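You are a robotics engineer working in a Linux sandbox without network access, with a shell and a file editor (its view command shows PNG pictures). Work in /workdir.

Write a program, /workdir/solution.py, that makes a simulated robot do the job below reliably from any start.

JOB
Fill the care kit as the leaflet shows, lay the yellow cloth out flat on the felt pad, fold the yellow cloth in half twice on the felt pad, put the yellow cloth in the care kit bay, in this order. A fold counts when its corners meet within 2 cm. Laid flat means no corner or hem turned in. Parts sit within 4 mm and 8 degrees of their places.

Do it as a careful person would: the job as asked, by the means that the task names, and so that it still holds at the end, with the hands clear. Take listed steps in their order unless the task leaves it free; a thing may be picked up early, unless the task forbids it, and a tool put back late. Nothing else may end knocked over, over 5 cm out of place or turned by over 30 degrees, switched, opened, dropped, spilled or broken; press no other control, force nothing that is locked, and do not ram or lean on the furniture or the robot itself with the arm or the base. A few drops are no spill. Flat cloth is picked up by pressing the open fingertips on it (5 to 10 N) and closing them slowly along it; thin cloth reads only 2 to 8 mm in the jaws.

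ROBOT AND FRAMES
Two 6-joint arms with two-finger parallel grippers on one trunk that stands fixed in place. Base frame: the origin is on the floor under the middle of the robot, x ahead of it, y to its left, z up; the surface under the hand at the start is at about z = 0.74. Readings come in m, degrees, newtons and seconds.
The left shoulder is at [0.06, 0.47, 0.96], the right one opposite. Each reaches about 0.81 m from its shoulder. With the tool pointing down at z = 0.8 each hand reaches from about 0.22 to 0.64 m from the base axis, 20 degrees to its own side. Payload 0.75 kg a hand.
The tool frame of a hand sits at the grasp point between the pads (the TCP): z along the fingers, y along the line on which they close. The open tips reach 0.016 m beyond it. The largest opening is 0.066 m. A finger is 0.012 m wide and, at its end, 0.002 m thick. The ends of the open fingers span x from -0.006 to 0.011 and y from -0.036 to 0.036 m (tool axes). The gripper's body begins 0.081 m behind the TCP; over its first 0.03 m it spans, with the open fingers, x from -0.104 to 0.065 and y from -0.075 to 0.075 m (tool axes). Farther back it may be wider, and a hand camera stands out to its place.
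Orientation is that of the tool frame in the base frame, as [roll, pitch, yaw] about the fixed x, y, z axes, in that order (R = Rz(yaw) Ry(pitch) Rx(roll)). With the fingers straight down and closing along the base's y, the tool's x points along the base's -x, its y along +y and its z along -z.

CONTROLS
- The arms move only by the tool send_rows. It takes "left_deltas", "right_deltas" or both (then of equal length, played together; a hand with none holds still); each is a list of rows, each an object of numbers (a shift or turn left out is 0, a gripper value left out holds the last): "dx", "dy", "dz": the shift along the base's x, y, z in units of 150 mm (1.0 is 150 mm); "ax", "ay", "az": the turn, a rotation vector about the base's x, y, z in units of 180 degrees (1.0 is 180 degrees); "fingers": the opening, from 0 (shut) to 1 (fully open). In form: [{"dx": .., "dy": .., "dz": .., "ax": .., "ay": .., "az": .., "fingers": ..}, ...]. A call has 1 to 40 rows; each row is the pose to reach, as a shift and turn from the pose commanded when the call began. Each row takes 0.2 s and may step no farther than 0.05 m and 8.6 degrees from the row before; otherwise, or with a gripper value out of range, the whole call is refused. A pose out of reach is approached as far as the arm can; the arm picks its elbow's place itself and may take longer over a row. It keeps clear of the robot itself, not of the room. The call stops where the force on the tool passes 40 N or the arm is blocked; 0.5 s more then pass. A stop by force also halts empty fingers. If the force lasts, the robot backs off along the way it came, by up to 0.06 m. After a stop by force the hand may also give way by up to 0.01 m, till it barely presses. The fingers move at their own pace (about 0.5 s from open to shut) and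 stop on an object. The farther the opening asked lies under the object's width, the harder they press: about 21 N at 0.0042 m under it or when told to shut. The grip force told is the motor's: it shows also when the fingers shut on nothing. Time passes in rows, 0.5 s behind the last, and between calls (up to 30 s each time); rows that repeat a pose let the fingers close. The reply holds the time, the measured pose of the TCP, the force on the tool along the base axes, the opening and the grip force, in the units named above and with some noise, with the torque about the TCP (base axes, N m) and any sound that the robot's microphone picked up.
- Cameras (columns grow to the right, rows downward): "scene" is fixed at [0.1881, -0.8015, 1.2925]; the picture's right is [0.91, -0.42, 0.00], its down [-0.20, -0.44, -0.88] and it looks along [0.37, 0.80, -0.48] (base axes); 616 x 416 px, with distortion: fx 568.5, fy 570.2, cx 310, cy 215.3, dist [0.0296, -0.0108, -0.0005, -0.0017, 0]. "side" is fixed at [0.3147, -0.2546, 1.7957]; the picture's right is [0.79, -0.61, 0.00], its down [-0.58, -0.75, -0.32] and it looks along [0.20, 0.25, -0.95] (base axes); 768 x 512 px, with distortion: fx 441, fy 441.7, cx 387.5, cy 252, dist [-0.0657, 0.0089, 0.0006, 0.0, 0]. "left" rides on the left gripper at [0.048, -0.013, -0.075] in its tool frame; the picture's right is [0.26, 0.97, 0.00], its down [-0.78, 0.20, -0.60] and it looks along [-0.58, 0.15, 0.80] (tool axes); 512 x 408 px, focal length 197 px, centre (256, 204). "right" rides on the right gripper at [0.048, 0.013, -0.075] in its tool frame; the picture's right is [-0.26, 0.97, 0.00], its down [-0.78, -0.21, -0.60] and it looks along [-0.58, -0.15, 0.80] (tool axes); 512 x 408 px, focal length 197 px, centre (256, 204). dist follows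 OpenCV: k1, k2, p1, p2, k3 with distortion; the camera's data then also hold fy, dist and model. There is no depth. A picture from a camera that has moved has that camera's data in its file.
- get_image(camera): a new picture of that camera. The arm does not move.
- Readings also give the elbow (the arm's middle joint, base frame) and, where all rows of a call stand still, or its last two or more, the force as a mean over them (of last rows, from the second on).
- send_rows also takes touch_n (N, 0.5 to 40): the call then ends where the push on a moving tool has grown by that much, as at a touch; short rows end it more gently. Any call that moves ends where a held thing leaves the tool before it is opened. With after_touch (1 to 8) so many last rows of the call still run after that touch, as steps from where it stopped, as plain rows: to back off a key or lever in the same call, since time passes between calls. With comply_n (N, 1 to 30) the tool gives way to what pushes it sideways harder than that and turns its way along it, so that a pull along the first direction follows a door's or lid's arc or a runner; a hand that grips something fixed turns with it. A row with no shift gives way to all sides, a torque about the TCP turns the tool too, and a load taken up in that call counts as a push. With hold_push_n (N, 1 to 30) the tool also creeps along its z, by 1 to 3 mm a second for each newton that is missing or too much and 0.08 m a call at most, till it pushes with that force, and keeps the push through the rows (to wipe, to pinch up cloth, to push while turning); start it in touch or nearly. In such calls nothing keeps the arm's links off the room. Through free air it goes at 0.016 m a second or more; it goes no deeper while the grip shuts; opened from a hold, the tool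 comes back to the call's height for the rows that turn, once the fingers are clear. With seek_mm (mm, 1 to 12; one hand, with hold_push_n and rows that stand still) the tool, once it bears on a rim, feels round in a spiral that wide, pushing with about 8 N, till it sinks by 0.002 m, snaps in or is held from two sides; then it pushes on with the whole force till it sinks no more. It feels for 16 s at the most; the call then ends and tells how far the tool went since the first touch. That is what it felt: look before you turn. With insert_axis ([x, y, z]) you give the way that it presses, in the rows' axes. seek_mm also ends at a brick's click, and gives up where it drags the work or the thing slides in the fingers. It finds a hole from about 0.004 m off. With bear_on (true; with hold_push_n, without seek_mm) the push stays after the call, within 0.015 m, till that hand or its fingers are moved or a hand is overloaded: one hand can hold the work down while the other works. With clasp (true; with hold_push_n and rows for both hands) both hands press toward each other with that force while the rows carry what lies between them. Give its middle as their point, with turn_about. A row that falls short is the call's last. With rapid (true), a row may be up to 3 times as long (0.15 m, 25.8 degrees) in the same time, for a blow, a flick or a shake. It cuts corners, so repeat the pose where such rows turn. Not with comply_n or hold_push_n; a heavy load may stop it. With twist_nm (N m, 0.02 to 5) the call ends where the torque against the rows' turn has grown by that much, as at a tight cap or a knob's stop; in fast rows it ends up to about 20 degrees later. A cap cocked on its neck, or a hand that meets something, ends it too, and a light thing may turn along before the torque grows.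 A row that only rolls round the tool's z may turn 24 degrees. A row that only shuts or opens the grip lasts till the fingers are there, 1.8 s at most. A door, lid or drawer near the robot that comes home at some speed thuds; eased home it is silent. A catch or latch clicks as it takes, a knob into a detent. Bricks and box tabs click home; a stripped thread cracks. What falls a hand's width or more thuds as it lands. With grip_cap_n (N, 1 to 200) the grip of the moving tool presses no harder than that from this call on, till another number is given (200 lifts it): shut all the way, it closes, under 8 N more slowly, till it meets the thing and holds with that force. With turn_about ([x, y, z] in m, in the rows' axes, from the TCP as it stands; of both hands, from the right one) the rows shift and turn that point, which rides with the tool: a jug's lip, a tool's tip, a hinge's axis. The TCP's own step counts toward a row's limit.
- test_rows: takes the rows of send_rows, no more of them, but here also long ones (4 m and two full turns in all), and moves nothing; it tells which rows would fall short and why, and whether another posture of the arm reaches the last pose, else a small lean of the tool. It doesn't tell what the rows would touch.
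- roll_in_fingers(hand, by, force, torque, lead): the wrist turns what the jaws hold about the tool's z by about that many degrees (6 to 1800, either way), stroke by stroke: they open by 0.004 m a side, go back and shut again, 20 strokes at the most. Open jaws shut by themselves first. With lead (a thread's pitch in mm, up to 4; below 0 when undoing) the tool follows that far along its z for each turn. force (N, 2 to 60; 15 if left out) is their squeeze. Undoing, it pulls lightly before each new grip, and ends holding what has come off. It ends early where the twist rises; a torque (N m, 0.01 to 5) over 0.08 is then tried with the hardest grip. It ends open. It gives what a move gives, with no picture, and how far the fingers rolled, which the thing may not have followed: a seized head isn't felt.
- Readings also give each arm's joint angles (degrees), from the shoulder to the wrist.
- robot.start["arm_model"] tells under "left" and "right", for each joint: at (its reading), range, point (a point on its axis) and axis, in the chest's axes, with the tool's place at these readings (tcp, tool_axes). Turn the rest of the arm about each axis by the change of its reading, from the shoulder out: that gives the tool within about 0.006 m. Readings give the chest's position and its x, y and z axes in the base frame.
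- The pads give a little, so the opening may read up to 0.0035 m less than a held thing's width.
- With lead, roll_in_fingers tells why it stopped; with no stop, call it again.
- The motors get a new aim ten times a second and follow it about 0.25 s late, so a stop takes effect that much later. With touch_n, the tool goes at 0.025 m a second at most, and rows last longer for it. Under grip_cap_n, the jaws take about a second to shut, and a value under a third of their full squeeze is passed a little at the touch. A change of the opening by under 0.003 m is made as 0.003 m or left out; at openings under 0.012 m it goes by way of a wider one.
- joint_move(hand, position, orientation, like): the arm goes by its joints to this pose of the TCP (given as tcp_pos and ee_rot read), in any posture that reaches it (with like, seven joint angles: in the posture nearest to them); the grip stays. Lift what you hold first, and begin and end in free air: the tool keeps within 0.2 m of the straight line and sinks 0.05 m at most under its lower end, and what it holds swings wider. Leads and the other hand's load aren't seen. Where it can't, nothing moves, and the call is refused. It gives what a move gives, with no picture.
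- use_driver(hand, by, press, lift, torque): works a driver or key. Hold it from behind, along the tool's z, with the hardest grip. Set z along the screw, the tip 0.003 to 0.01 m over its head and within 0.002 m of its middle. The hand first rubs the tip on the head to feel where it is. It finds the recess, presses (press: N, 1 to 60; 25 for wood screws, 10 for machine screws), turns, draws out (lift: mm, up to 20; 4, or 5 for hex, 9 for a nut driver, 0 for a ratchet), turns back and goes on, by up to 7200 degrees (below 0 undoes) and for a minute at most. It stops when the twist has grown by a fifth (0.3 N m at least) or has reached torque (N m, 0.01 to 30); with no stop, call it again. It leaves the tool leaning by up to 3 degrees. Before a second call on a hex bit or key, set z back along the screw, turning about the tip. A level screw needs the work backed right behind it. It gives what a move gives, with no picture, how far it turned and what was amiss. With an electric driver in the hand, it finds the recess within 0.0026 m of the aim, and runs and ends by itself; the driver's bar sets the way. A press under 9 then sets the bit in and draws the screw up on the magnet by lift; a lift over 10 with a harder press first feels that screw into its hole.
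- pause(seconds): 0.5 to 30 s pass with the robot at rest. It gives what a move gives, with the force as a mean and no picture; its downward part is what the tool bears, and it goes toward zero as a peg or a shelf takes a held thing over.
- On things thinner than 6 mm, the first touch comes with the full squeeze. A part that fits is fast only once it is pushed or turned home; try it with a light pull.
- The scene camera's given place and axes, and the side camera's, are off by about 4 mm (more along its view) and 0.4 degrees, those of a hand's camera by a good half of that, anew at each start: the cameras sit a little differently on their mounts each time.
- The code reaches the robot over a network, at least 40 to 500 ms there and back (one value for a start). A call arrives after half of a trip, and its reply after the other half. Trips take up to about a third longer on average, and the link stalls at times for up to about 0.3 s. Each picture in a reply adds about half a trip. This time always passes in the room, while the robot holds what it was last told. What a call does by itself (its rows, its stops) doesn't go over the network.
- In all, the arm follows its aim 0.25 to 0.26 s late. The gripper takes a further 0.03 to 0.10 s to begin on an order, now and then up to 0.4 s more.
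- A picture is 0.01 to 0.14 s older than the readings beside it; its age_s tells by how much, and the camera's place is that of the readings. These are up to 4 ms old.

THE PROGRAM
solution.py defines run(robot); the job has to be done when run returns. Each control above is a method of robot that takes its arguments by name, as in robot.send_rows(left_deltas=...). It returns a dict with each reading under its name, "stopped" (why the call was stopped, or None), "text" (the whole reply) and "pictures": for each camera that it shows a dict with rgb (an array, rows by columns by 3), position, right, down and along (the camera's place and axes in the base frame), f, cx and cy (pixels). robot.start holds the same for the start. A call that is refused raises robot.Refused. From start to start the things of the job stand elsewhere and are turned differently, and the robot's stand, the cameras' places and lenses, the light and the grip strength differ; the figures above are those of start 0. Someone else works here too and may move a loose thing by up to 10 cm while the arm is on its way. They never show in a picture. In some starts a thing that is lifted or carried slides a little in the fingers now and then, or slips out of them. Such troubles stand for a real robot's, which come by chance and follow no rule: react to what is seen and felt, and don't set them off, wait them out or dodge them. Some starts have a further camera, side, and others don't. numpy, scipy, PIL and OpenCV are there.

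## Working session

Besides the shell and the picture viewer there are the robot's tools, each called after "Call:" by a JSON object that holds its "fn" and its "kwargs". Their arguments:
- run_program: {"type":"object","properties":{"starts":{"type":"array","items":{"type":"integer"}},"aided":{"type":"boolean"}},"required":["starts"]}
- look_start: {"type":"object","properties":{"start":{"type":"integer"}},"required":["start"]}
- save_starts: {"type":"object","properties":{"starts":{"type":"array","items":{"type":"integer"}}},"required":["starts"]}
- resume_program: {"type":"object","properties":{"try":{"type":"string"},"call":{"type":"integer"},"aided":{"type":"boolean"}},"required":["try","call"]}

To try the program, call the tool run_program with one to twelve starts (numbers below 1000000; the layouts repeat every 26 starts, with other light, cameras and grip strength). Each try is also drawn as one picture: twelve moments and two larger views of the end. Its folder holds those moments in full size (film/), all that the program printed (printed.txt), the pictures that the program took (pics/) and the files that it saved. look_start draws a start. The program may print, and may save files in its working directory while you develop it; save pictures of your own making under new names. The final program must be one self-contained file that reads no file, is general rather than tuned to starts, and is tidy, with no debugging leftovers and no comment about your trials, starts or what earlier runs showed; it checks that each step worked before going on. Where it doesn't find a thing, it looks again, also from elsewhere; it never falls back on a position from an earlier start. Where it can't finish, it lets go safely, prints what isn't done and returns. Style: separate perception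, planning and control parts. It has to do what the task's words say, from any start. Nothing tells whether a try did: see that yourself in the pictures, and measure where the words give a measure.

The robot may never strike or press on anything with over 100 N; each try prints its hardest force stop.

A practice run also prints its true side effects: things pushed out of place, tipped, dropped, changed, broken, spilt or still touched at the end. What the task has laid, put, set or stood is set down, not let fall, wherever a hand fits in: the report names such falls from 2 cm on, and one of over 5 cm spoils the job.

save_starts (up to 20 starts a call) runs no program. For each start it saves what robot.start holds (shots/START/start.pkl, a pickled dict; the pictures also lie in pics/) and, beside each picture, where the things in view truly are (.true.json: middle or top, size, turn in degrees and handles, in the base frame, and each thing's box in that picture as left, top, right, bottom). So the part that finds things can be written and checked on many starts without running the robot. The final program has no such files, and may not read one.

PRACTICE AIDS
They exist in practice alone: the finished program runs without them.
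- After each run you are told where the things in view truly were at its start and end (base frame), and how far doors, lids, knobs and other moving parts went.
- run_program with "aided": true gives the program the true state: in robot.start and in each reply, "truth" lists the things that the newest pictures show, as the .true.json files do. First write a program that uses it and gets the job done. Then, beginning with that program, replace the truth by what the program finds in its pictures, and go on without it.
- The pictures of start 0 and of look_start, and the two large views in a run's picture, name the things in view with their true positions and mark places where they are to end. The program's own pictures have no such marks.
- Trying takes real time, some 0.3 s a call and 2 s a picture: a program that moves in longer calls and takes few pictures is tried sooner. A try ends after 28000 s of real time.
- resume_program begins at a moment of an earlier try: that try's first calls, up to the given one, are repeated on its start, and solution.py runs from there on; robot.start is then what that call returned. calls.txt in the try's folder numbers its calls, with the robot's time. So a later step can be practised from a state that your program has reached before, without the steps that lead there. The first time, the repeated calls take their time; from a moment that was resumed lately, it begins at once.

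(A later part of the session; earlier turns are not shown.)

```bash
cd /workdir/dev; cat src/c_sight.py src/f_job.py src/h_run.py; cat m_all.py cz.py
```

```text
# ======================================================================================
# Perception: the cloth's silhouette and its corners
# ======================================================================================

CELL = 0.001
CELLS = np.stack(np.meshgrid(np.arange(0.12, 0.80, CELL), np.arange(-0.45, 0.72, CELL), [TABLE]), -1)[:, :, 0]


def bearing(vector):
    return np.arctan2(vector[1], vector[0])


def fit_line(points):
    """A point of the line through points, its direction from the first to the last, and their largest distance from it."""
    middle = points.mean(0)
    along = np.linalg.svd(points - middle, full_matrices=False)[2][0]
    along *= np.sign(along @ (points[-1] - points[0]))
    return middle, along, np.abs(np.cross(points - middle, along)[:, 2]).max()


@dataclass
class Corner:
    """A corner of the silhouette, with the directions and straight lengths of the two edges that leave it.

    Its flaw is under 1 where it looks like a corner of the cloth that lies open."""

    point: np.ndarray
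    edges: np.ndarray
    lengths: np.ndarray
    angle: float
    flaw: float

    @staticmethod
    def straight(point, inward):
        """A point of an edge, taken as a corner."""
        return Corner(point, np.array([inward, inward]), np.zeros(2), np.pi, np.inf)

    @property
    def inward(self):
        return unit(self.edges.sum(0))


class Cloth:
    """The largest yellow patch in some views, as it lies on the table. `cut` marks where its outline is out of sight."""

    def __init__(self, views, scene):
        cells = scene.ground(CELLS) + UP * 0.002
        total, weight = 0, 1e-6
        for view in views:
            tray = np.zeros_like(view.clear)
            view.paint(tray, scene.things["tray"].pose.apply(TRAY.corners), 1, margin=1)
            yellow = view.yellowness() - 0.22 - 0.06 * tray
            trust = np.minimum(cv2.distanceTransform(view.clear.astype(np.uint8), cv2.DIST_L2, 3) / 20, 1) ** 2
            laid = sample(np.dstack([yellow, trust]), view.project(cells))
            total, weight = total + laid[..., 0] * laid[..., 1], weight + laid[..., 1]
        self.unseen = ndimage.binary_dilation(weight < 1e-3, iterations=3)
        patch = cv2.morphologyEx((total / weight > 0.001).astype(np.uint8), cv2.MORPH_OPEN, np.ones((3, 3)))
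        contours = cv2.findContours(patch, cv2.RETR_EXTERNAL, cv2.CHAIN_APPROX_NONE)[0]
        contour = max(contours, key=cv2.contourArea, default=np.zeros((1, 1, 2), np.int32))
        self.area = (cv2.contourArea(contour) + len(contour) / 2) * CELL ** 2
        self.patch = cv2.drawContours(np.zeros_like(patch), [contour], 0, 1, -1)
        self.found, self.corners = self.area > 0.03 ** 2, []
        if self.found:
            self.middle = cells[self.patch > 0].mean(0)
            self._trace(contour[::-1, 0])
            self.corners = [corner for corner in map(self._corner, self._bends()) if corner]

    def _trace(self, contour):
        """The outline, anticlockwise, in steps of one cell."""
        points = ndimage.gaussian_filter1d(CELLS[contour[:, 1], contour[:, 0]], 1.2, axis=0, mode="wrap")
        way = np.r_[0, np.cumsum(np.linalg.norm(np.diff(points, axis=0), axis=1))]
        steps = np.arange(0, way[-1], CELL)
        self.outline = np.stack([np.interp(steps, way, values) for values in points.T], -1)
        self.cut = np.interp(steps, way, self.unseen[contour[:, 1], contour[:, 0]]) > 0

    def _bends(self):
        before, after = self.outline - np.roll(self.outline, 14, 0), np.roll(self.outline, -14, 0) - self.outline
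        turn = np.arctan2(np.cross(before, after)[:, 2], (before * after).sum(1))
        return np.flatnonzero((turn > 35 * DEG) & (turn == ndimage.maximum_filter1d(turn, 31, mode="wrap")))

    def _corner(self, index):
        arms = [(index + way * np.arange(300)) % len(self.outline) for way in (1, -1)]
        if any(self.cut[arm[:20]].any() for arm in arms):
            return None
        middles, edges, wobbles = map(np.array, zip(*[fit_line(self.outline[arm[6:30]]) for arm in arms]))
        angle = np.arccos(np.clip(edges[0] @ edges[1], -1, 1))
        meeting = middles[0] + edges[0] * np.linalg.lstsq((edges * [[1], [-1]]).T, middles[1] - middles[0], rcond=None)[0][0]
        tip = self.outline[index]
        blunt = np.linalg.norm(self.outline - meeting, axis=1).min()
        lengths = []
        for arm, middle, edge in zip(arms, middles, edges):
            offsets = self.outline[arm[6:]] - middle
            astray = (np.abs(np.cross(offsets, edge)[:, 2]) > 0.003 + 0.12 * np.abs(offsets @ edge)) | self.cut[arm[6:]]
            lengths.append((6 + np.argmax(np.r_[astray, True])) * CELL)
        flaw = max(abs(angle - np.pi / 2) / (18 * DEG), blunt / 0.005, wobbles.max() / 0.0022)
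        return Corner(meeting if blunt < 0.004 else tip, edges, np.array(lengths), angle, flaw)

    def covers(self, point, within):
        """Whether the cloth lies near a point, as far as that can be seen."""
        near = np.linalg.norm((CELLS - point)[..., :2], axis=-1) < within
        return bool(self.patch[near].any() or self.unseen[near].any())

    def depth(self, spot):
        """How far back along its x the outline lies from a pose; infinite where that isn't seen."""
        points = spot.local(self.outline[~self.cut]) if self.found else np.zeros((0, 3))
        return -min(points[np.abs(points[:, 1]) < 0.004, 0], default=-np.inf)

    def corner_near(self, point, within):
        """The least flawed corner near a point, or None."""
        near = [corner for corner in self.corners if np.hypot(*(corner.point - point)[:2]) < within]
        return min(near, key=lambda corner: corner.flaw + np.hypot(*(corner.point - point)[:2]) / within, default=None)

    def tip(self, direction):
        """What sticks out farthest in a direction, as a corner."""
        point = self.outline[np.argmax(np.where(self.cut, -np.inf, self.outline @ direction))]
        return self.corner_near(point, 0.02) or Corner.straight(point, -direction)

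    def squared(self, corner, frame):
        """Where two edges along a frame's axes meet, going by their parts beyond a corner's tip, which may be curled."""
        points, meeting = frame.local(self.outline[~self.cut]), frame.local(corner.point)
        offsets = np.abs(points - meeting)
        for across, along in ((0, 1), (1, 0)):
            edge = (np.abs(offsets[:, along] - 0.043) < 0.018) & (offsets[:, across] < 0.024)
            if edge.sum() > 10:
                meeting[across] = np.median(points[edge, across])
        return frame.apply(meeting)

    def box(self):
        """The least rectangle round it: the pose of its middle, turned by 45 degrees at most, and its sides."""
        centre, _, angle = cv2.minAreaRect(self.outline[:, :2].astype(np.float32))
        pose = upright(*centre, self.middle[2], wrap(angle * DEG, np.pi / 2))
        return pose, np.ptp(pose.local(self.outline), axis=0)[:2]

    def quadrangle(self):
        """Its near right, far right, far left and near left corner."""
        return [self.tip(heading_vector(self.box()[0].yaw + turn * DEG)) for turn in (-135, -45, 45, 135)]

    def rectangle(self):
        """The points of its quadrangle, squared."""
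        return [self.squared(corner, self.box()[0]) for corner in self.quadrangle()]

    def beyond(self, pose, half):
        """How far it sticks out of a rectangle."""
        return (np.abs(pose.local(self.outline)[:, :2]) - half).max()

    def folds(self):
        """How often it is neatly folded in half, the first crease lying across; None if it lies otherwise."""
        corners, sides = self.quadrangle(), self.box()[1] / CLOTH_SIDE
        area = self.area / CLOTH_SIDE ** 2
        LOG("shape", round(area, 3), (sides * 280).round(), [round(1000 * np.linalg.norm(a.point - b.point)) for a, b in zip(corners, corners[1:] + corners)], round(area / sides.prod(), 2), [round(float(corner.flaw), 1) for corner in corners], [TRUE(corner.point) and TRUE(corner.point)[:2] for corner in corners], REL())
        hems = [np.linalg.norm(a.point - b.point) for a, b in zip(corners, np.roll(corners, 1))]
        if area > 0.93 and min(hems) > 0.258 and all(corner.flaw < (2.1 if area > 0.965 else 1.6) for corner in corners):
            return 0
        for folds, nominal in ((1, [0.5, 1]), (2, [0.5, 0.5])):
            if np.abs(sides - nominal).max() < 0.075 and area > 0.83 * sides.prod():
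                return folds
        return None

    def agrees(self, earlier):
        """Whether what is seen of the outline lies where it lay."""
        seen = self.outline[~self.cut][::4] if self.found else []
        return len(seen) > 10 and np.percentile(cdist(seen, earlier.outline[::4]).min(1), 70) < 0.012


def REL():
    pass


def table_edge(view):
    """How near to the robot the table is seen to reach."""
    bare = sample((view.likelihood("table") > 10) * view.clear, view.project(CELLS))
    wide = np.flatnonzero((bare > 0.5).sum(0) * CELL > 0.2)
    return CELLS[0, wide[0], 0] if len(wide) else np.inf


# ======================================================================================
# The job: getting about, and the survey
# ======================================================================================


class Job:
    """The two arms and the scene, shared by the work on the parts and on the cloth."""

    def __init__(self, robot):
        self.link = Link(robot)
        self.calibration = Calibration(("left", "right"), Scene.LANDMARKS)
        self.left, self.right = self.arms = [Arm(self.link, hand, self.calibration) for hand in ("left", "right")]
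        self.scene = Scene(self.link, self.calibration)
        self.parked = set()

    @property
    def clock(self):
        return self.link.readings["clock"]

    def other(self, arm):
        return self.left if arm is self.right else self.right

    def obstacles(self, arm):
        return self.scene.others() + [Limb(self.other(arm))]

    def travel(self, arm, posture):
        """Swings an arm to a posture. The other one makes way if it has to, and can."""
        other = self.other(arm)
        if other.gap > 0.02 and clearance(arm.kin, np.linspace(arm.posture, posture, 12)[3:], OPENING, [Limb(other)]).min() < 0.01:
            self.park(other)
        self.parked.discard(arm)
        for stop in route(arm.kin, arm.posture, posture, self.obstacles(arm), arm.held):
            arm.swing(stop)

    def park(self, arm):
        if arm not in self.parked:
            pose = Pose(tool_rotation(0, 15 * DEG), np.array([0.38, arm.kin.shoulder[1], 1.0]))
            for stop in route(arm.kin, arm.posture, arm.posture_for(pose, Kinematics.EASY), self.obstacles(arm), arm.held):
                arm.swing(stop)
            self.parked.add(arm)

    def look_at(self, arm, target, distance, turn=0, lean=5, alone=True):
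        if alone:
            self.park(self.other(arm))
        posture = viewpoint(arm, np.array(target), distance, turn * DEG, lean * DEG, self.obstacles(arm))
        if posture is None:
            raise Mishap("there is no place to look from")
        self.travel(arm, posture)
        if arm.gap < OPENING - 0.002 and not arm.held:
            arm.grip(OPENING)
        return self.look(arm)

    def look(self, arm):
        """A view past what the hand holds."""
        view = self.scene.look(arm)
        for part in arm.load:
            view.paint(view.clear, part.pose.apply(part.shape.corners), 0, margin=4)
        return view

    def find_landmark(self, name, arm, targets):
        for turn, target in itertools.product((0, 40), targets):
            if self.scene.find_landmark(name, arm, self.look_at(arm, [*target, TABLE], 0.38, turn)):
                return self.scene.things[name].pose.p
        raise Mishap(f"the {name} is not found")

    def find_tray(self):
        """Makes sure of the tray's place, and looks for it if it is no longer there."""
        known = self.scene.things.get("tray")
        if not known or not self.look_at(self.right, known.pose.p, 0.34).registered["tray"]:
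            targets = [known.pose.p[:2]] if known else []
            tray = self.find_landmark("tray", self.right, targets + [(0.53, -0.08), (0.5, 0.1), (0.55, -0.3)])
            self.look_at(self.right, tray, 0.28, 60, 0)
        return self.scene.things["tray"].pose.p

    def survey(self):
        """Finds the tray, the pad and the leaflet, and calibrates each arm by views of them from unlike postures."""
        self.find_tray()
        for arm, *view in ((self.right, 0.30, -50, 20), (self.right, 0.33, 0, 40), (self.left, 0.32, 0, 15), (self.left, 0.30, -40, 35)):
            if self.look_at(arm, self.scene.things["tray"].pose.p, *view).registered["tray"] is False:
                self.find_tray()
        y = self.scene.things["tray"].pose.p[1]
        pad = self.find_landmark("pad", self.left, [(0.55, y + 0.32), (0.55, 0.4), (0.5, 0.15)])
        views = [self.look_at(self.left, pad, *view) for view in ((0.30, 60, 0), (0.30, -60, 10), (0.33, 20, 30))]
        self.scene.find("leaflet", views + [self.look_at(self.right, [0.66, pad[1] - 0.3, TABLE], 0.33, 10, 20)])


# ======================================================================================
# The job: the parts
# ======================================================================================


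class KitWork:
    """Brings the parts into their pockets, by one step at a time that the state of things asks for."""

    def __init__(self, job):
        self.job, self.scene, self.arms = job, job.scene, job.arms
        self.unsure = True              # whether things may have moved since they were looked for
        self.missed = set()             # the parts that have once not been where they were seen
        self.strays = set()             # the parts that no longer stand as they were put out
        self.pulled = np.zeros(3)       # how far the tray has been drawn in
        self.grasp = self.nominal = self.relay = None
        self.deliveries = 0

    @property
    def tray(self):
        return self.scene.things["tray"].pose

    @property
    def missing(self):
        return [part for part in PARTS if part.name not in self.scene.riders]

    @property
    def loose(self):
        return self.scene.others("tray", *self.scene.riders)

    @property
    def holder(self):
        return next((arm for arm in self.arms if arm.held), None)

    def fill(self):
        """Takes the parts in the leaflet's order. One that can't be brought in is tried again after the others."""
        for _ in range(3):
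            for part in self.missing:
                for turn in range(24):
                    if part not in self.missing or (turn > 14 and not self.holder):
                        break
                    self.attempt(self.step, part)
                if self.holder:
                    raise Mishap(f"the {part.name} can't be put down")
            for _ in range(3):
< truncated lines 308-363 >
...ead, y + aside, TABLE], 0.28, turn) for turn in (0, 50)], fallen=True)
        self.unsure = False

    def look_down(self, arm):
        """Makes sure, before a hand goes down, that the things in sight have not been moved."""
        view = self.job.look(arm)
        names = [name for name, thing in self.scene.things.items()
                 if name not in ("pad", "leaflet") and self.scene.from_tray(thing.middle) > 0]
        moved = [name for name in names if self.scene.misses(view, name)] + ["tray"] * (view.registered["tray"] is False)
        if moved:
            raise Mishap(f"the {moved[0]} is no longer where it was")

    def inspect(self):
        """Looks, from two sides if need be, whether the parts stand in their pockets. One that doesn't is missing again."""
        self.job.find_tray()
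        doubtful = list(self.scene.riders)
        for turn in (0, 50):
            if doubtful:
                view = self.job.look_at(self.job.right, self.tray.apply([0.09, 0, TRAY_HEIGHT]), 0.22, turn, 15)
                doubtful = [name for name in doubtful if not self.scene.stands(name, view)]
        for name in doubtful:
            LOG("  NOT SEATED", name)
            del self.scene.riders[name]
            self.strays.add(name)

    def check_hold(self, arm, afresh=False):
        if arm.lost:
            raise Mishap("the part has slipped out of the fingers")
        arm.held = self.scene.fit_held(arm, self.scene.look(arm), afresh)

    # ---- carrying

    def approach(self, arm, pose, near):
        self.job.park(self.job.other(arm))
        self.job.travel(arm, arm.posture_for(aloft(arm, pose), near))
        self.look_down(arm)

    def pick(self, part):
        planned = self.scene.things[part.name].pose
        plan = plan_carry(self.arms, part, planned, self.tray @ part.seat, self.scene.others(part.name))
        if plan is None:
            raise Mishap(f"no way is found to take the {part.name} to its pocket")
        (grasp, self.relay), self.deliveries = plan, 0
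        LOG("pick", part.name, grasp.arm.hand, *grasp.hold[1:], round(grasp.cost, 1), self.relay and self.relay.p.round(2))
        arm, self.grasp, self.nominal = grasp.arm, grasp, grasp.tool.inverse() @ planned
        hover = hover_pose(arm.kin, grasp, self.scene.others())
        arm.grip(grasp.gap)
        self.approach(arm, hover, grasp.posture)
        arm.glide(hover)
        if not self.scene.refine(part.name, self.scene.look(arm)):
            (self.strays if part.name in self.missed else self.missed).add(part.name)
            raise Mishap(f"the {part.name} is no longer where it was")
        tool = self.scene.things[part.name].pose @ self.nominal.inverse()
        arm.glide(tool.raised(0.02), tool, pace=0.015)
        arm.settle(tool, PADS, tolerance=0.0008, tries=2)
        arm.grip(0)
        LOG(f"  gripped {arm.gap * 1000:.1f} of {grasp.width * 1000:.1f}")
        if abs(arm.gap - grasp.width + 0.0015) > 0.003:
            arm.grip(grasp.gap)
            raise Mishap(f"the {part.name} is not in the fingers")
        turn, shift = tool.step_to(arm.pose).reshape(2, 3) @ tool.R
        arm.held = Thing(part.shape, Pose(rot_exp(turn * [1, 1, 0]), shift * [1, 0, 1]).inverse() @ self.nominal)
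        del self.scene.things[part.name]
        self.strays.add(part.name)
        arm.rise()
        self.check_hold(arm, afresh=True)

    def deliver(self, part):
        """Puts the held part in its pocket; else, or if that has failed before, it is stood on the table."""
        things, self.deliveries = self.scene.others(), self.deliveries + 1
        if self.relay:
            place = self.deliveries == 1 and plan_place(self.grasp, part, [self.relay], things, PICK_SPARE)
        elif place := self.deliveries < 3 and plan_place(self.grasp, part, [self.tray @ part.seat], things, PLACE_SPARE):
            return self.insert(part, place)
        place = place or plan_place(self.grasp, part, free_spots([self.holder], part, things, 6), things, PICK_SPARE)
        if not place:
            raise Mishap(f"there is no room to put the {part.name} down")
        self.stand(part, place)

    def stand(self, part, grasp):
        arm, spot = grasp.arm, grasp.tool @ self.nominal
        LOG("  stand", spot.p.round(3))
        self.approach(arm, spot @ arm.held.pose.inverse(), grasp.posture)
        self.check_hold(arm)
        tool = spot @ arm.held.pose.inverse()
        arm.glide(tool.raised(0.02), tool.raised(0.008))
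        arm.glide(tool.raised(-0.002), pace=0.004)
        self.let_go(arm, grasp)
        self.scene.put(part.name, spot)

    def let_go(self, arm, grasp):
        if arm.lost:
            raise Mishap("the part has slipped out of the fingers")
        arm.grip(grasp.gap)
        arm.held = None
        arm.rise()

    def insert(self, part, grasp):
        """Feels for the pocket by light touches round where it is seen, and lowers the part to its floor."""
        arm, depth = grasp.arm, TRAY_HEIGHT - part.pocket.bottom
        seat = self.tray.inverse() @ grasp.tool @ self.nominal

        def tool(height, aside=0.0):
            return (self.tray @ seat).shifted(UP * (depth + height) + aside) @ arm.held.pose.inverse()

        def sunk():
            return TABLE + TRAY_HEIGHT - arm.load[0].pose.p[2]

        self.approach(arm, tool(0), grasp.posture)
        self.check_hold(arm)
        for touches in (range(4), range(4, 10), range(10, 16)):
            arm.glide(tool(0.02))
            self.check_hold(arm)
            for touch in touches:
                aside = 0.0008 * np.sqrt(touch) * heading_vector(2.4 * touch)
                arm.glide(tool(0.004, aside), pace=0.01)
                arm.settle(tool(0.003, aside), arm.held.pose.p)
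                before = self.foot(arm, seat); touch or PEEK(arm, part)
                arm.glide(tool(-0.005, aside), pace=0.004)
                LOG("  touch", touch, before[:2], self.foot(arm, seat)[:2], round(sunk() * 1000, 1))
                if sunk() > 0.002:
                    arm.glide(tool(-depth - 0.0005), pace=0.004)
                    LOG("  floor", self.foot(arm, seat))
                if sunk() > max(0.006, depth - 0.006) or arm.lost:
                    return self.leave_in_tray(part, grasp, seat)
        raise Mishap(f"the {part.name} doesn't go into its pocket")

    def leave_in_tray(self, part, grasp, seat):
        self.job.calibration.loosen("tray", [0.2 * DEG, 0.0007, 0.0007])
        grasp.arm.grip(grasp.gap)
        grasp.arm.held = None
        grasp.arm.rise()
        self.scene.riders[part.name] = seat
        if not self.scene.stands(part.name, self.scene.look(grasp.arm)):
            self.inspect()

    def foot(self, arm, seat):
        return ((self.tray.local((arm.pose @ arm.held.pose).p) - seat.p) * 1000).round(1)

    # ---- sliding the tray

    def push_tray_back(self):
        self.job.find_tray()
        shift = unit(self.pulled) * 0.015 - self.pulled
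        if tray_can_slide(self.tray, shift, self.loose):
            self.shift_tray(shift)

    def shift_tray(self, shift):
        """Takes the tray by its near wall, in line with its middle, and slides it."""
        before, things = self.tray, self.scene.others("tray", "pad")
        way = before.R.T @ shift
        wall = nip([-0.146, np.clip(-0.16 * way[1] / way[0], -0.055, 0.055), TRAY_HEIGHT / 2], 0)
        ends = [before @ wall, (before @ wall).shifted(shift)]
        options = [(cost, arm, posture) for arm in self.arms
                   for posture, cost in zip(*scoop_options(arm.kin, farthest(arm.kin, ends), things, 0, skews=[0]))]
        if not options:
            raise Mishap("the tray is out of reach")
        _, arm, posture = min(options, key=lambda option: option[0])
        LOG("shift", shift.round(3), arm.hand, (posture / DEG).round())
        R = arm.kin.forward(posture).R
        arm.grip(0.035)
        self.approach(arm, Pose(R, ends[0].p - R @ TIPS), posture)
        tool = Pose(R, (self.tray @ wall).p - R @ TIPS)
        arm.glide(tool.raised(0.025), tool, pace=0.015)
        arm.settle(tool, TIPS, tolerance=0.001, tries=2)
        try:
            arm.grip(0)
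            LOG("  wall", arm.gap)
            if not 0.003 < arm.gap < 0.011:
                raise Mishap("the tray is not in the fingers")
            arm.glide(tool.shifted(shift), pace=0.006)
        finally:
            arm.grip(0.03)
        arm.rise()
        self.job.calibration.place("tray", before.shifted(shift))
        self.job.find_tray()
        self.pulled += self.tray.p - before.p
        LOG("  moved", ((self.tray.p - before.p) * 1000).round(), round((self.tray.yaw - before.yaw) / DEG, 1))


def PEEK(arm, part):
    pass


# ======================================================================================
# The job as a whole
# ======================================================================================


def run(robot):
    job = Job(robot)
    kit, cloth = KitWork(job), ClothWork(job)
    try:
        job.survey()
        kit.fill()
        cloth.finish()
        kit.fill()
    except Mishap as mishap:
        print(f"Given up: {mishap}.")
    for arm in job.arms:
        with suppress(Mishap):
            job.park(arm)
    undone = [f"the {part.name} is not in its pocket" for part in kit.missing]
    undone += ["the cloth does not lie folded twice in the bay"] * (not cloth.stowed)
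    print("Not done: " + "; ".join(undone) + "." if undone else "Done.")
import sys; sys.path.insert(0,'/workdir/dev')
import cz
from cz import *
STATE['real']=1560
FULL=(52,54,60,70,73)
def body(J,W,r):
    K=J.K=KitWork(J); full=START in FULL
    J.survey() if full else quick_survey(J)
    LOG('survey done',r.last['clock'],r.n)
    try:
        if full: K.fill(); cz.parts_report(); LOG('FILLED',J.clock,[p.name for p in K.missing])
        W.finish()
        if full: K.fill()
        for a in J.arms: J.park(a)
    finally:
        print('missing',full and [p.name for p in K.missing],'stage',W.stage,W.stowed); r.get_image(camera='scene'); cz.parts_report()
run=main(body)
"""cloth pipeline helpers (development only)"""
import sys; sys.path.insert(0,'/workdir/dev')
import lib
from lib import *
from rec import *
import traceback,ck,time,os
START=int(os.getcwd().split('start')[-1]) if 'start' in os.getcwd() else -1
STATE={}
def truth():
    r=STATE['r']; t=r.truth.get('yellow cloth')
    return t
def corners(): return np.array(truth()['own_corners'])
def SHOW(c,views,size=300,half=.21):
    r=STATE['r']; v=views[-1]
    m=c.middle if c.found else v.on_level(np.array([256,115.]),FELT)
    g=np.stack(np.meshgrid(np.linspace(m[1]+half,m[1]-half,size),np.linspace(m[0]+half,m[0]-half,size)),-1)[...,::-1]; g=np.dstack([g,np.full((size,size),FELT)])
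    im=np.clip(sample(v.rgb,v.project(g))*.85,0,255).astype(np.uint8).copy()
    px=lambda p:tuple(np.round([(m[1]+half-p[1])/2/half*(size-1),(m[0]+half-p[0])/2/half*(size-1)]).astype(int).tolist())
    if c.found:
        for p in c.outline[c.cut][::4]: cv2.circle(im,px(p),0,(255,0,255),-1)
        for k in c.corners:
            if k.flaw<2.5: cv2.putText(im,f'{k.flaw:.1f}',px(k.point-k.inward*.02+[-.005,.015,0]),0,.4,(0,255,0) if k.flaw<1 else (255,255,255),1)
    t=truth()
    if t:
        for k in corners(): cv2.circle(im,px(k),2,(255,0,0),-1)
    cv2.putText(im,f"{r.n} {r.tag} {c.area/.0784:.2f} {t and t['lies_open']}",(2,12),0,.42,(255,60,60),1)
    cv2.imwrite(f'show_{r.n:04d}.png',im[...,::-1])
lib.SHOW=SHOW
def TRUE(p):
    if not truth(): return None
    d=p-corners(); d=d[np.argmin(np.linalg.norm(d,axis=1))]; return (d*1000).round().astype(int).tolist()
lib.TRUE=TRUE
def wrapped(cls,name):
    f=getattr(cls,name)
    def g(s,*a,**k):
        r=STATE['r']; r.tag=name; lib.LOG(f'[{r.n}] t={r.last["clock"]:.0f} {name}'); return f(s,*a,**k)
    setattr(cls,name,g)
for n in 'lower_hem take_lowest take_apex take_neighbour lay_flat slide fold_once fold_again put_down stow'.split():
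    if hasattr(ClothWork,n): wrapped(ClothWork,n)
def main(body,run=None,n=None):
    def run_(robot):
        r=STATE['r']=Rec(robot)
        if isinstance(run,list): J=ck.load(r,*ck.find(robot.start,run))
        elif run: J=ck.load(r,run,n)
        else: J=Job(r)
        if not hasattr(J,'W'): J.W=ClothWork(J)
        STATE['J']=J
        try: body(J,J.W,r)
        except TimeUp: print('time up')
        except Exception: print(traceback.format_exc()[-500:])
        ck.save(J,r); r.done()
    return run_
def quick_survey(J):
    tray = J.find_landmark("tray", J.right, [(0.53, -0.08), (0.5, 0.1), (0.55, -0.3)])
    for view in ((0.28, 60, 0), (0.30, -50, 20), (0.33, 0, 40)): J.look_at(J.right, tray, *view)
    for view in ((0.32, 0, 15), (0.30, -40, 35)): J.look_at(J.left, tray, *view)
    pad = J.find_landmark("pad", J.left, [(0.55, tray[1] + 0.32), (0.55, 0.4), (0.5, 0.15)])
    views=[J.look_at(J.left, pad, *view) for view in ((0.30, 60, 0), (0.30, -60, 10), (0.33, 20, 30))]
    J.scene.find("leaflet", views)
def spread(groups=None):
    K=corners(); D=cdist(K,K); return np.sort(D[np.triu_indices(4,1)]*1000).round().astype(int).tolist()
def rel():
    K=corners(); return ((K-K[0])*1000).round().astype(int).tolist(), round(float(K[0,2]),3), spread()
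lib.REL=lambda: truth() and (truth()["lies_open"],*rel()[::2])
def close(J,W,r,tag,at,d=.2):
    r.tag=tag; W.view(J.left,np.array(at),d)
class TimeUp(Exception): pass
def late(extra=0):
    if time.time()-STATE['r'].t0>STATE.get('real',1500)+extra: LOG('TIME',lib.REL()); raise TimeUp()
_step=ClothWork.step
def step(s):
    ck.save(s.job,STATE['r']); late(0 if s.stage is None else STATE.get('grace',100)); _step(s)
    if s.stowed: LOG('DONE',s.job.clock,lib.REL())
ClothWork.step=step
_lay=ClothWork.lay
def lay(s,*a):
    late(); return _lay(s,*a)
ClothWork.lay=lay
def snap():
    r=STATE['r']; t=r.tag; r.tag='snap'; r.get_image(camera='scene'); r.tag=t
    if truth(): LOG('  snap',[(tip_of(a.pose)*1000).round().tolist() for a in STATE['J'].arms],(corners()*1000).round().astype(int).tolist(),r.last['left_finger_gap'],r.last['right_finger_gap'])
lib.SNAP=snap
_st=Pinches.stretch
def _stretch(s,*a):
    v=_st(s,*a); lib.LOG('  span',round(v,3)); return v
Pinches.stretch=_stretch
def in_tray(name):
    r=STATE['r']; t=r.truth.get(name); T=r.truth.get('care kit tray')
    if not t or not T: return None
    p=[p for p in PARTS if p.name==name][0]; d=upright(*T['centre'][:2],TABLE,(T['yaw']+90)*DEG).local([*t['centre'][:2],t['foot_top_z'][0]])-p.seat.p
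    return (d*1000).round().astype(int).tolist(),t['tilt'],round(float(wrap((t['yaw']-T['yaw']-90)*DEG-p.turn,p.symmetry)/DEG)) if p.symmetry else 0
lib.PEEK=lambda arm,part: LOG('  true',in_tray(part.name))
def parts_report(): LOG('PARTS',[in_tray(p.name) for p in PARTS])
_at=KitWork.attempt
def _attempt(s,action,*a):
    r=STATE['r']; r.tag=a[0].name if a else action.__name__
    late(100)
    LOG(f'[{r.n}] t={r.last["clock"]:.0f} {r.tag}'); _at(s,action,*a)
KitWork.attempt=_attempt
```

```bash
cd /workdir/dev; cat src/e_control.py src/d_planning.py
```

```text
# ======================================================================================
# Control: one arm, moved to true poses in spite of its soft joints and their friction
# ======================================================================================

STIRRED = "left the tool"      # a stop that also comes where cloth only shifts in the fingers


class Mishap(Exception):
    """A step did not work out."""


class Interrupted(Mishap):
    """The robot refused a motion, or ended it early."""


class Link:
    """The robot's controls, with its newest readings and, as far as they are known, the commanded poses by hand."""

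    def __init__(self, robot):
        self.robot, self.readings, self.aims = robot, robot.start, {}

    def call(self, control, **arguments):
        try:
            self.readings = getattr(self.robot, control)(**arguments)
        except self.robot.Refused as refusal:
            return f"refused: {refusal}"
        if self.readings["stopped"]:
            LOG("  STOPPED", self.readings["stopped"][:70])
            self.aims.clear()
        return self.readings["stopped"]

    def picture(self, camera):
        return self.robot.get_image(camera=camera)["pictures"][camera]


class Arm(Hand):
    """Moves a hand. The commanded pose leads the true one by sag and friction."""

    SAG = np.array([0, 0.175, 0.155, 1.1, 0.6, 0]) * DEG              # per N m of the links' weight
    GIVE = np.array([0.175, 0.175, 0.155, 1.1, 0.6, 1.1]) * DEG       # per N m of load
    FRICTION = np.array([0.15, 0.11, 0.36, 0.17, 0.18, 0.13]) * DEG
    LOADED_FRICTION = np.array([0, 0.11, 0, 0, 0, 0]) * DEG           # per N m of the links' weight
    NEGLIGIBLE = np.array([0.04, 0.05, 0.06, 0.15, 0.15, 0.2]) * DEG

    @property
    def aim(self):
        return self.link.aims.get(self.hand) or self.kin.forward(self.lead(self.posture, 0))

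    @property
    def lost(self):
        """Whether the part that it held has slipped out."""
        return self.held is not None and self.gap < 0.004

    def posture_for(self, pose, near):
        posture = self.kin.inverse(pose, near, reach=0.604, margin=DEG)
        if posture is None:
            raise Interrupted("a pose is out of reach")
        return posture

    def lead(self, posture, way, push=None):
        """The command under which the joints come to rest at a posture, pushing with a force at the tips."""
        torque = -self.kin.gravity_torque(posture)
        friction = self.FRICTION + self.LOADED_FRICTION * np.abs(torque)
        aim = posture - self.offsets + self.SAG * torque + way * friction
        if push is not None:
            aim = aim + self.GIVE * (self.kin.jacobian(posture)[3:].T @ push)
        return aim

    def swing(self, posture):
        """Goes by the joints to a posture, through free air."""
        aim = self.lead(posture, np.sign(posture - self.posture))
        pose = self.kin.forward(aim)
        stopped = self.link.call(
            "joint_move", hand=self.hand, position=pose.p.tolist(), like=np.insert(aim / DEG, 2, 0).tolist(),
            orientation=Rotation.from_matrix(pose.R).as_euler("xyz", degrees=True).tolist())
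        if not stopped:
            self.link.aims[self.hand] = pose
        elif stopped.startswith("refused") or (STIRRED in stopped and not self.lost):
            LOG("  by rows", stopped[:60], (self.posture / DEG).round(), (posture / DEG).round())
            self.follow(np.linspace(self.posture, posture, int(np.abs(posture - self.posture).max() / (5 * DEG)) + 2)[1:])
        else:
            raise Interrupted(stopped)

    def _send(self, aims, gaps=None):
        perform({self: aims}, gaps)

    def script(self, postures, push=None):
        """The commands that pass through postures. Each moving joint is led by its friction, and eased at the end."""
        aims, resting = [], self.posture
        for posture in postures:
            moving = np.abs(posture - resting) > self.NEGLIGIBLE
            aims.append(self.lead(posture, np.sign(posture - resting) * moving, push))
            resting = np.where(moving, posture, resting)
        return aims + [aims[-1]] + ([self.lead(resting, 0)] if push is None else [])

    def follow(self, postures, push=None, gap=None):
        aims = self.script(postures, push)
        self._send(aims, [gap] * len(aims))

    def line(self, poses, pace):
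        """The postures along straight lines through poses, at most `pace` apart."""
        near = self.posture
        postures, start = [], self.kin.forward(near)
        for end in poses:
            step = start.step_to(end)
            count = int(max(np.linalg.norm(step[3:]) / pace, np.linalg.norm(step[:3]) / (6 * DEG))) + 1
            for share in np.arange(1, count + 1) / count:
                near = self.posture_for(start.nudged(step * share), near)
                postures.append(near)
            start = end
        return postures

    def glide(self, *poses, pace=0.025, push=None, gap=None):
        self.follow(self.line(poses, pace), push, gap)

    def rise(self):
        """Straight up, slowly at first, till the hand can travel."""
        with suppress(Interrupted):
            self.glide(self.pose.raised(0.02), pace=0.007)
        self.glide(aloft(self, self.pose))

    def settle(self, pose, point, tolerance=0.0006, tries=3):
        """Edges up on a pose, by the three big joints, till a point of the tool is where that pose puts it."""
        for _ in range(tries):
            now = self.pose.apply(point)
            miss = pose.apply(point) - now
            if np.hypot(*miss[:2]) < tolerance and abs(miss[2]) < 2.5 * tolerance:
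                break
            axes, points, _, _ = self.kin.chain(self.posture)
            levers = np.vstack([np.cross(axes, now - points)[:3].T, 0.02 * np.eye(3)])
            change = np.linalg.lstsq(levers, np.r_[miss, 0, 0, 0], rcond=None)[0]
            self.follow([self.posture + np.r_[change, 0, 0, 0]])

    def grip(self, gap):
        """Sets the opening, with the arm at ease."""
        self._send([self.lead(self.posture, 0)] * 2, [None, gap])


def perform(scripts, gaps=None):
    """Sends each arm its commanded postures as rows, in step. It goes on where a thing has stirred in the fingers."""
    arms, stirs = list(scripts), 0
    link = arms[0].link
    rows = [([arm.kin.forward(posture) for arm, posture in zip(arms, postures)], gap)
            for postures, gap in zip(zip(*scripts.values()), gaps or itertools.repeat(None))]
    while rows:
        origins = [arm.aim for arm in arms]
        rows = list(in_short_steps(origins, rows))
        batch = rows[:40]
        stopped = link.call("send_rows", **{arm.hand + "_deltas": [as_row(origins[i].step_to(aims[i]), gap) for aims, gap in batch]
                                            for i, arm in enumerate(arms)})
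        if not stopped:
            link.aims.update(zip([arm.hand for arm in arms], batch[-1][0]))
            rows = rows[len(batch):]
        elif STIRRED in stopped and stirs < 8 and not any(arm.lost for arm in arms):
            row = re.search(r"row (\d+)", stopped)
            rows, stirs = rows[min(int(row[1]) if row else len(batch), len(rows) - 1):], stirs + 1
        else:
            raise Interrupted(stopped)


def in_short_steps(last, rows):
    """Rows of poses and an opening, with more put in where a step is too long."""
    for aims, gap in rows:
        steps = np.array([a.step_to(b) for a, b in zip(last, aims)])
        count = int((np.linalg.norm(steps.reshape(-1, 2, 3), axis=2) / [7.5 * DEG, 0.044]).max()) + 1
        for done in range(1, count + 1):
            yield [aim.nudged(step * done / count) for aim, step in zip(last, steps)], gap
        last = aims


def as_row(step, gap):
    row = dict(zip(["ax", "ay", "az", "dx", "dy", "dz"], (step / np.repeat([np.pi, 0.15], 3)).tolist()))
    return row if gap is None else row | {"fingers": float(np.clip(gap / OPENING, 0, 1))}


# ======================================================================================
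# Planning: clearances, grasps and places to look from
# ======================================================================================

CLEAR_HEIGHT = TABLE + 0.115      # over everything on the table but the leaflet


def _wireframe(corners, spacing):
    """Points on all lines between corners."""
    points = [np.linspace(a, b, int(np.linalg.norm(b - a) / spacing) + 2) for a, b in itertools.combinations(corners, 2)]
    points = np.vstack(points)
    return points[np.unique(np.round(points / spacing), axis=0, return_index=True)[1]]


FINGER_POINTS = np.vstack([FINGER[0], _wireframe(FINGER[0], 0.005), _wireframe(FINGER[1][:6], 0.012)])
BODY_POINTS = np.vstack([_wireframe(np.array(list(itertools.product(*box.T))), 0.022) for box in GRIPPER]
                        + [list(itertools.product(*box.T)) for box in GRIPPER])


def finger_points(gap):
    return np.vstack([(FINGER_POINTS + [0, gap / 2, 0]) * [1, side, 1] for side in (1, -1)])


class Limb:
    """An arm where it stands, or that much lower, as a thing for the other one to keep clear of."""

    def __init__(self, hand, lower=0.0):
        _, joints, _, _ = hand.kin.chain(hand.posture)
        self.balls = np.vstack([hand.pose.apply(BALLS[:, :3]), np.linspace(joints[2], joints[3], 8)]) - UP * lower
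        self.radii = np.r_[BALLS[:, 3], np.full(8, FOREARM_RADIUS)] + 0.01
        self.middle, self.extent = joints[3], 0.35

    def distance(self, points):
        return (np.linalg.norm(points[..., None, :] - self.balls, axis=-1) - self.radii).min(-1)


def room(points, things, floor=TABLE):
    """How far points are from the things and from a floor."""
    free = points[..., 2] - floor
    for thing in things:
        near = np.linalg.norm(points - thing.middle, axis=-1) < thing.extent + 0.07
        free[near] = np.minimum(free[near], thing.distance(points[near]))
    return np.minimum(free, 0.07)


def clearance(kin, postures, gap, things, target=None, floor=TABLE):
    """For each posture, how far the arm keeps from the things. The fingers may be close to the target."""
    _, joints, R, tcp = kin.chain(postures)
    around = [*things, target] if target else things
    fingers = room(finger_points(gap) @ R.swapaxes(-1, -2) + tcp[:, None], things, floor).min(1)
    body = room(BODY_POINTS @ R.swapaxes(-1, -2) + tcp[:, None], around, floor).min(1)
    forearm = room(np.linspace(joints[:, 2], joints[:, 3], 8, axis=1), around, floor).min(1) - FOREARM_RADIUS
    return np.min([fingers, body - 0.004, forearm], axis=0)


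def lowest(pose, held=None):
    """The height of the lowest point of the gripper and of a thing that it holds."""
    points = [finger_points(OPENING), BODY_POINTS] + ([held.pose.apply(held.shape.corners)] if held else [])
    return pose.apply(np.vstack(points))[:, 2].min()


def aloft(arm, pose):
    """The pose raised till the hand can travel over everything, and drawn in where that is out of reach."""
    pose = pose.raised(max(0.0, CLEAR_HEIGHT - lowest(pose, arm.held)))
    wrist = pose.p - arm.kin.hand * pose.R[:, 2] - arm.kin.shoulder
    excess = np.hypot(*wrist[:2]) - np.sqrt((arm.kin.REACH - 0.002) ** 2 - wrist[2] ** 2)
    return pose.shifted(-unit(wrist * [1, 1, 0]) * max(0, excess))


def workable(kin, R, p):
    """For many poses: the handier posture, and how awkward it is (infinite where there is none)."""
    options, span = kin.postures(R, p)
    strain = (np.abs(options[..., 3]) / (70 * DEG)) ** 2 + (np.abs(options[..., 5]) / (140 * DEG)) ** 4
    strain += np.maximum(0, 30 - np.abs(options[..., 4]) / DEG) / 10
    strain += (np.maximum(0, span - 0.57)[..., None] / 0.016) ** 2
    strain[~kin.within_limits(options) | (span > kin.REACH)[..., None] | (np.abs(options[..., 4]) < 10 * DEG)] = np.inf
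    choice = np.argmin(strain, axis=-1)
    rows = np.arange(len(choice))
    return options[rows, choice], strain[rows, choice]


@dataclass
class Grasp:
    """A way to hold a part. Grasps of the same `hold` sit alike on the part, but for its symmetry."""

    arm: object
    hold: tuple
    tool: Pose
    posture: np.ndarray
    width: float
    gap: float
    cost: float


def grasps(arm, part, pose, things, spares):
    """All ways in which an arm can hold a part at a pose, the fingers open beyond it by one of the spares."""
    azimuths = range(0, 360, 10 if part.shape.round else 90)
    ways = np.array(list(itertools.product(azimuths, range(0, 91, 5), part.grips)))
    R = pose.R @ tool_rotation(ways[:, 0] * DEG, ways[:, 1] * DEG)
    p = pose.apply(UP * ways[:, 2:]) - R @ PADS
    postures, costs = workable(arm.kin, R, p)
    raised, raised_costs = workable(arm.kin, R, p + UP * 0.08)
    costs += 2 * (np.abs(arm.kin.postures(R, p + UP * 0.12)[0] - postures[:, None]).max(-1).min(-1) > 50 * DEG)
    costs += (np.maximum(0, np.abs(ways[:, 1] - 15) - 8) / 24) ** 2 + 20 * (ways[:, 2] - part.grips[0])
    usable = np.isfinite(costs + raised_costs) & (np.abs(raised - postures).max(1) < 50 * DEG) & (np.abs(R[:, 2, 1]) < 0.2)
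    widths = np.round([part.width(azimuth * DEG, height) for azimuth, _, height in ways], 4)
    found, upright_things = [], [thing for thing in things if thing.shape.height > 0.02 and thing.shape is not TRAY]
    for width in set(widths[usable]):
        left = np.flatnonzero(usable & (widths == width))
        for rank, spare in enumerate(spares):
            if not len(left):
                break
            gap = min(width + spare, OPENING)
            free = clearance(arm.kin, postures[left], gap, things, Thing(part.shape, pose))
            apart = clearance(arm.kin, postures[left], gap, upright_things, floor=0)
            fits = (free > 0.0012) & (apart > (0.0015 if spare == spares[-1] else 0.007))
            crowding = np.maximum(0, 0.008 - free) / 0.006 + (np.maximum(0, 0.009 - apart) / 0.0045) ** 2
            for i, extra in zip(left[fits], crowding[fits]):
                facing = round(ways[i, 0] % (part.symmetry / DEG)) if part.symmetry else 0
                cost = costs[i] + extra + rank / 2 + 15 * width
                found.append(Grasp(arm, (arm.hand, facing, *ways[i, 1:]), Pose(R[i], p[i]), postures[i], width, gap, cost))
            left = left[~fits]
    return found


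def pair_up(picks, places):
    """The cheapest pick and place that hold the part in the same way, as (cost, pick, place), or None."""
    picks, places = ({grasp.hold: grasp for grasp in sorted(options, key=lambda grasp: -grasp.cost)}
                     for options in (picks, places))
    pairs = [(picks[hold].cost + places[hold].cost, picks[hold], places[hold]) for hold in picks.keys() & places.keys()]
    return min(pairs, key=lambda pair: pair[0], default=None)


PICK_SPARE, PLACE_SPARE = (0.022, 0.010), (0.014, 0.005)


def free_spots(arms, part, things, count=4):
    """Some poses in which a part may be stood on the bare table, within reach of the arms."""
    spots = np.array(list(itertools.product(np.arange(0.30, 0.68, 0.02), np.arange(-0.46, 0.46, 0.02), [TABLE + 0.002])))
    space = np.min([thing.distance(spots) for thing in things], axis=0) - part.shape.radius
    stretch = np.max([np.linalg.norm(spots - arm.kin.shoulder, axis=1) for arm in arms], axis=0)
    merit = np.where(space > 0.015, np.minimum(space, 0.07) - np.maximum(stretch, 0.55), -np.inf)
    for _ in range(count):
        spot = spots[np.argmax(merit)]
        merit[np.linalg.norm(spots - spot, axis=1) < 0.05] = -np.inf
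        yield from (upright(*spot[:2], TABLE, yaw) for yaw in np.arange(0, max(part.symmetry, 0.1), 22.5 * DEG))


def plan_carry(arms, part, start, goal, things):
    """The next carry of a part toward its goal, as (pick, relay), or None.

    Where no one grasp does for both ends, the part is first stood on a free spot of the table: the relay."""
    picks = [grasp for arm in arms for grasp in grasps(arm, part, start, things, PICK_SPARE)]
    places = [grasp for arm in arms for grasp in grasps(arm, part, goal, things, PLACE_SPARE)]
    if not picks or not places:
        return None
    direct = pair_up(picks, places)
    if direct and direct[0] < 16:
        return direct[1], None
    plans = [(direct[0] - 6, direct[1], None)] if direct else []
    first, second = (min(options, key=lambda grasp: grasp.cost).arm for options in (picks, places))
    for relay in free_spots((first, second), part, things):
        there = pair_up(picks, grasps(first, part, relay, things, PICK_SPARE))
        onward = there and pair_up(grasps(second, part, relay, things, PICK_SPARE), places)
        if onward:
            plans.append((there[0] + onward[0], there[1], relay))
    return min(plans, key=lambda plan: plan[0])[1:] if plans else None


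def plan_place(pick, part, poses, things, spares):
    """The best grasp that holds a part as it was picked, at one of some poses; or None."""
    pair = pair_up([pick], [grasp for pose in poses for grasp in grasps(pick.arm, part, pose, things, spares)])
    return pair and pair[2]


def tray_can_slide(tray, shift, things):
    rim = tray.apply(Outline.of_lines(TRAY.solids[0].rim(0.002), 0.005).points)
    before, swept = rim, np.linspace(rim, rim + shift, 8)
    return swept[..., 0].min() > min(0.285, before[:, 0].min()) - 0.001 and all(
        thing.distance(swept).min() > min(0.006, thing.distance(before).min() - 0.001) for thing in things)


def plan_tray_shift(arms, parts, tray, things):
    """The least shift of the tray that brings the pockets of some parts within reach; none if no shift does."""
    def within_reach(pose, limit):
        seats = [Thing(part.shape, pose @ part.seat) for part in PARTS]
        return all(any(grasp.cost < limit for arm in arms for grasp in grasps(
            arm, part, pose @ part.seat, [Thing(TRAY, pose)] + seats[:PARTS.index(part)], PLACE_SPARE)) for part in parts)

    if not within_reach(tray, 7):
        for length, turn in itertools.product((0.025, 0.037, 0.05, 0.065, 0.08, 0.1, 0.12, 0.14), (30, 0, -30)):
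            shift = -length * heading_vector(tray.yaw + turn * DEG)
            if tray_can_slide(tray, shift, things) and within_reach(tray.shifted(shift), 5.8):
                return shift
    return np.zeros(3)


def hover_pose(kin, grasp, things):
    """Where to wait before a grasp: over it, and drawn back as far as lets the camera see the part."""
    for back in (0.04, 0.03, 0.02, 0.01):
        pose = grasp.tool.shifted(UP * (0.03 + 0.04 - back) - back * grasp.tool.R[:, 2])
        posture = kin.inverse(pose, grasp.posture)
        if posture is not None and clearance(kin, posture[None], grasp.gap, things)[0] > 0.006:
            return pose
    return grasp.tool.raised(0.06)


def viewpoint(arm, target, distance, turn=0.0, lean=5 * DEG, things=()):
    """A posture, near the wished one, whose camera sees a target over the fingers."""
    outward = target - arm.kin.shoulder
    ways = np.array(list(itertools.product(np.arange(-120, 121, 10) * DEG, np.arange(-20, 71, 5) * DEG,
                                           distance * np.array([0.8, 0.9, 1, 1.15, 1.3, 1.6, 2]))))
    R = tool_rotation(np.arctan2(outward[1], outward[0]) + ways[:, 0], ways[:, 1])
    sight = arm.mount.R @ unit([0, -0.45, 1])
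    p = target - R @ arm.mount.p - (R @ sight) * ways[:, 2:]
    postures, costs = workable(arm.kin, R, p)
    costs = 0.3 * costs + ((ways[:, 0] - turn) / 0.4) ** 2 + ((ways[:, 1] - lean) / 0.25) ** 2
    costs += (np.log(ways[:, 2] / distance) / 0.15) ** 2
    for i in np.argsort(costs)[:np.isfinite(costs).sum()]:
        if lowest(Pose(R[i], p[i]), arm.held) > CLEAR_HEIGHT and clearance(arm.kin, postures[i:i + 1], OPENING, things)[0] > 0.025:
            return postures[i]
    return None


def route(kin, start, end, things, held=None):
    """The postures to swing through so that the arm, and what it holds, stay clear of the things."""
    def free(a, b):
        postures = np.linspace(a, b, int(np.abs(b - a).max() / (4 * DEG)) + 3)
        space = clearance(kin, postures, OPENING, things)
        if held:
            _, _, R, tcp = kin.chain(postures)
            load = held.pose.apply(held.shape.corners[::3]) @ R.swapaxes(-1, -2) + tcp[:, None]
            space = np.minimum(space, room(load, things).min(1))
        return space.min() - min(0.015, space[0] - 0.002, space[-1] - 0.002)

    if free(start, end) >= 0:
        return [end]
    lifts = itertools.product(np.arange(0, 31, 6) * DEG, np.arange(-20, 21, 10) * DEG)
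    vias = [(start + end) / 2 + [0, -shoulder, elbow, 0, 0, 0] for shoulder, elbow in lifts]
    vias = [via for via in vias if kin.within_limits(via) and via[2] > kin.crook + 15 * DEG]
    return [max(vias, key=lambda via: min(0, free(start, via), free(via, end))), end]
```

```bash
cd /workdir/dev; cat off.py rec.py ck.py; grep -n "fold_once" -A14 ../runs/113_start68/printed.txt | head -70
```

```text
"""offline views of a logged run (development only)"""
import sys; sys.path.insert(0,'/workdir/dev')
import pickle,glob,numpy as np,lib,ck
from lib import *
class Fake:
    Refused=Exception
    def __init__(s,start): s.start=start; s.truth={}; s.n=0
def job(run,n=None):
    D=pickle.load(open(f'/workdir/runs/{run}/log.pkl','rb'))
    ns=sorted(int(f.split('_')[-1][:-4]) for f in glob.glob(f'/workdir/runs/{run}/ck_*.pkl'))
    k=ns[-1] if n is None else ([m for m in ns if m<=n] or ns[:1])[-1]
    return ck.load(Fake(D['start']),run,k),D['log']
def view(J,e):
    J.link.readings=e['read']; arm=J.left if e['cam']=='left' else J.right
    v=View(e['pic'],arm.camera,arm.gain); v.hide_fingers(arm.pose,arm.gap); return v
def K(e): return np.array(e['truth']['yellow cloth']['own_corners'])
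"""recording wrapper round the robot (development only)"""
import pickle,time,numpy as np
MODEL=pickle.load(open('/workdir/shots/0/start.pkl','rb'))['arm_model']
class Rec:
    def __init__(s,robot):
        s._r=robot; s.Refused=robot.Refused; s.start=robot.start; s.log=[]; s.n=0; s.truth={}; s.last={k:v for k,v in robot.start.items() if k!='pictures'}; s.t0=time.time(); s.tag=''
        s._t(robot.start)
    def _t(s,r):
        for t in r.get('truth') or []: s.truth[t['name']]=t
    def __getattr__(s,name):
        f=getattr(s._r,name)
        def g(**kw):
            s.n+=1; r=f(**kw); s._t(r)
            if name=='get_image':
                c=kw['camera']; s.log.append(dict(cam=c,pic=r['pictures'][c],read=s.last,truth=dict(s.truth),tag=s.tag,n=s.n))
            else: s.last={k:v for k,v in r.items() if k not in('pictures','truth')}
            return r
        return g
    def done(s,**extra):
        pickle.dump(dict(start=s.start,log=s.log,**extra),open('log.pkl','wb')); print('real',round(time.time()-s.t0),'sim',s.last['clock'],'calls',s.n,'pics',len(s.log))
"""checkpoints of a Job for resume_program (development only)"""
import pickle,glob,lib
def _ids():
    d={'shape:'+n:s for n,s in lib.SHAPES.items()}; d.update({'part:'+p.name:p for p in lib.PARTS}); return d
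def save(job,rec,tag='',quiet=True):
    back={id(v):k for k,v in _ids().items()}; back[id(rec)]='robot'
    rec.pause(seconds=0.5)
    class P(pickle.Pickler):
        def persistent_id(s,o): return back.get(id(o))
    keep=job.link.readings; job.link.readings=None
    P(open(f'ck_{rec.n}.pkl','wb')).dump((job,rec.n,rec.truth)); job.link.readings=keep
    lib.LOG('ck',rec.n)
def load(rec,run,n):
    ids=_ids(); ids['robot']=rec
    class U(pickle.Unpickler):
        def persistent_load(s,k): return ids[k]
    job,rec.n,truth=U(open(f'/workdir/runs/{run}/ck_{n}.pkl','rb')).load(); rec.truth=truth|rec.truth
    job.link.readings=rec.start
    if not hasattr(job.link,'aims'): job.link.aims={}
    if hasattr(job,'W'): job.W.__dict__.setdefault('stowed',False)
    return job
def find(start,cands):
    def t(run,n): return float([l for l in open(f'/workdir/runs/{run}/calls.txt') if l.split()[0]==str(n)][0].split()[1])
    return min(cands,key=lambda c:abs(t(*c)-start['clock']))
```

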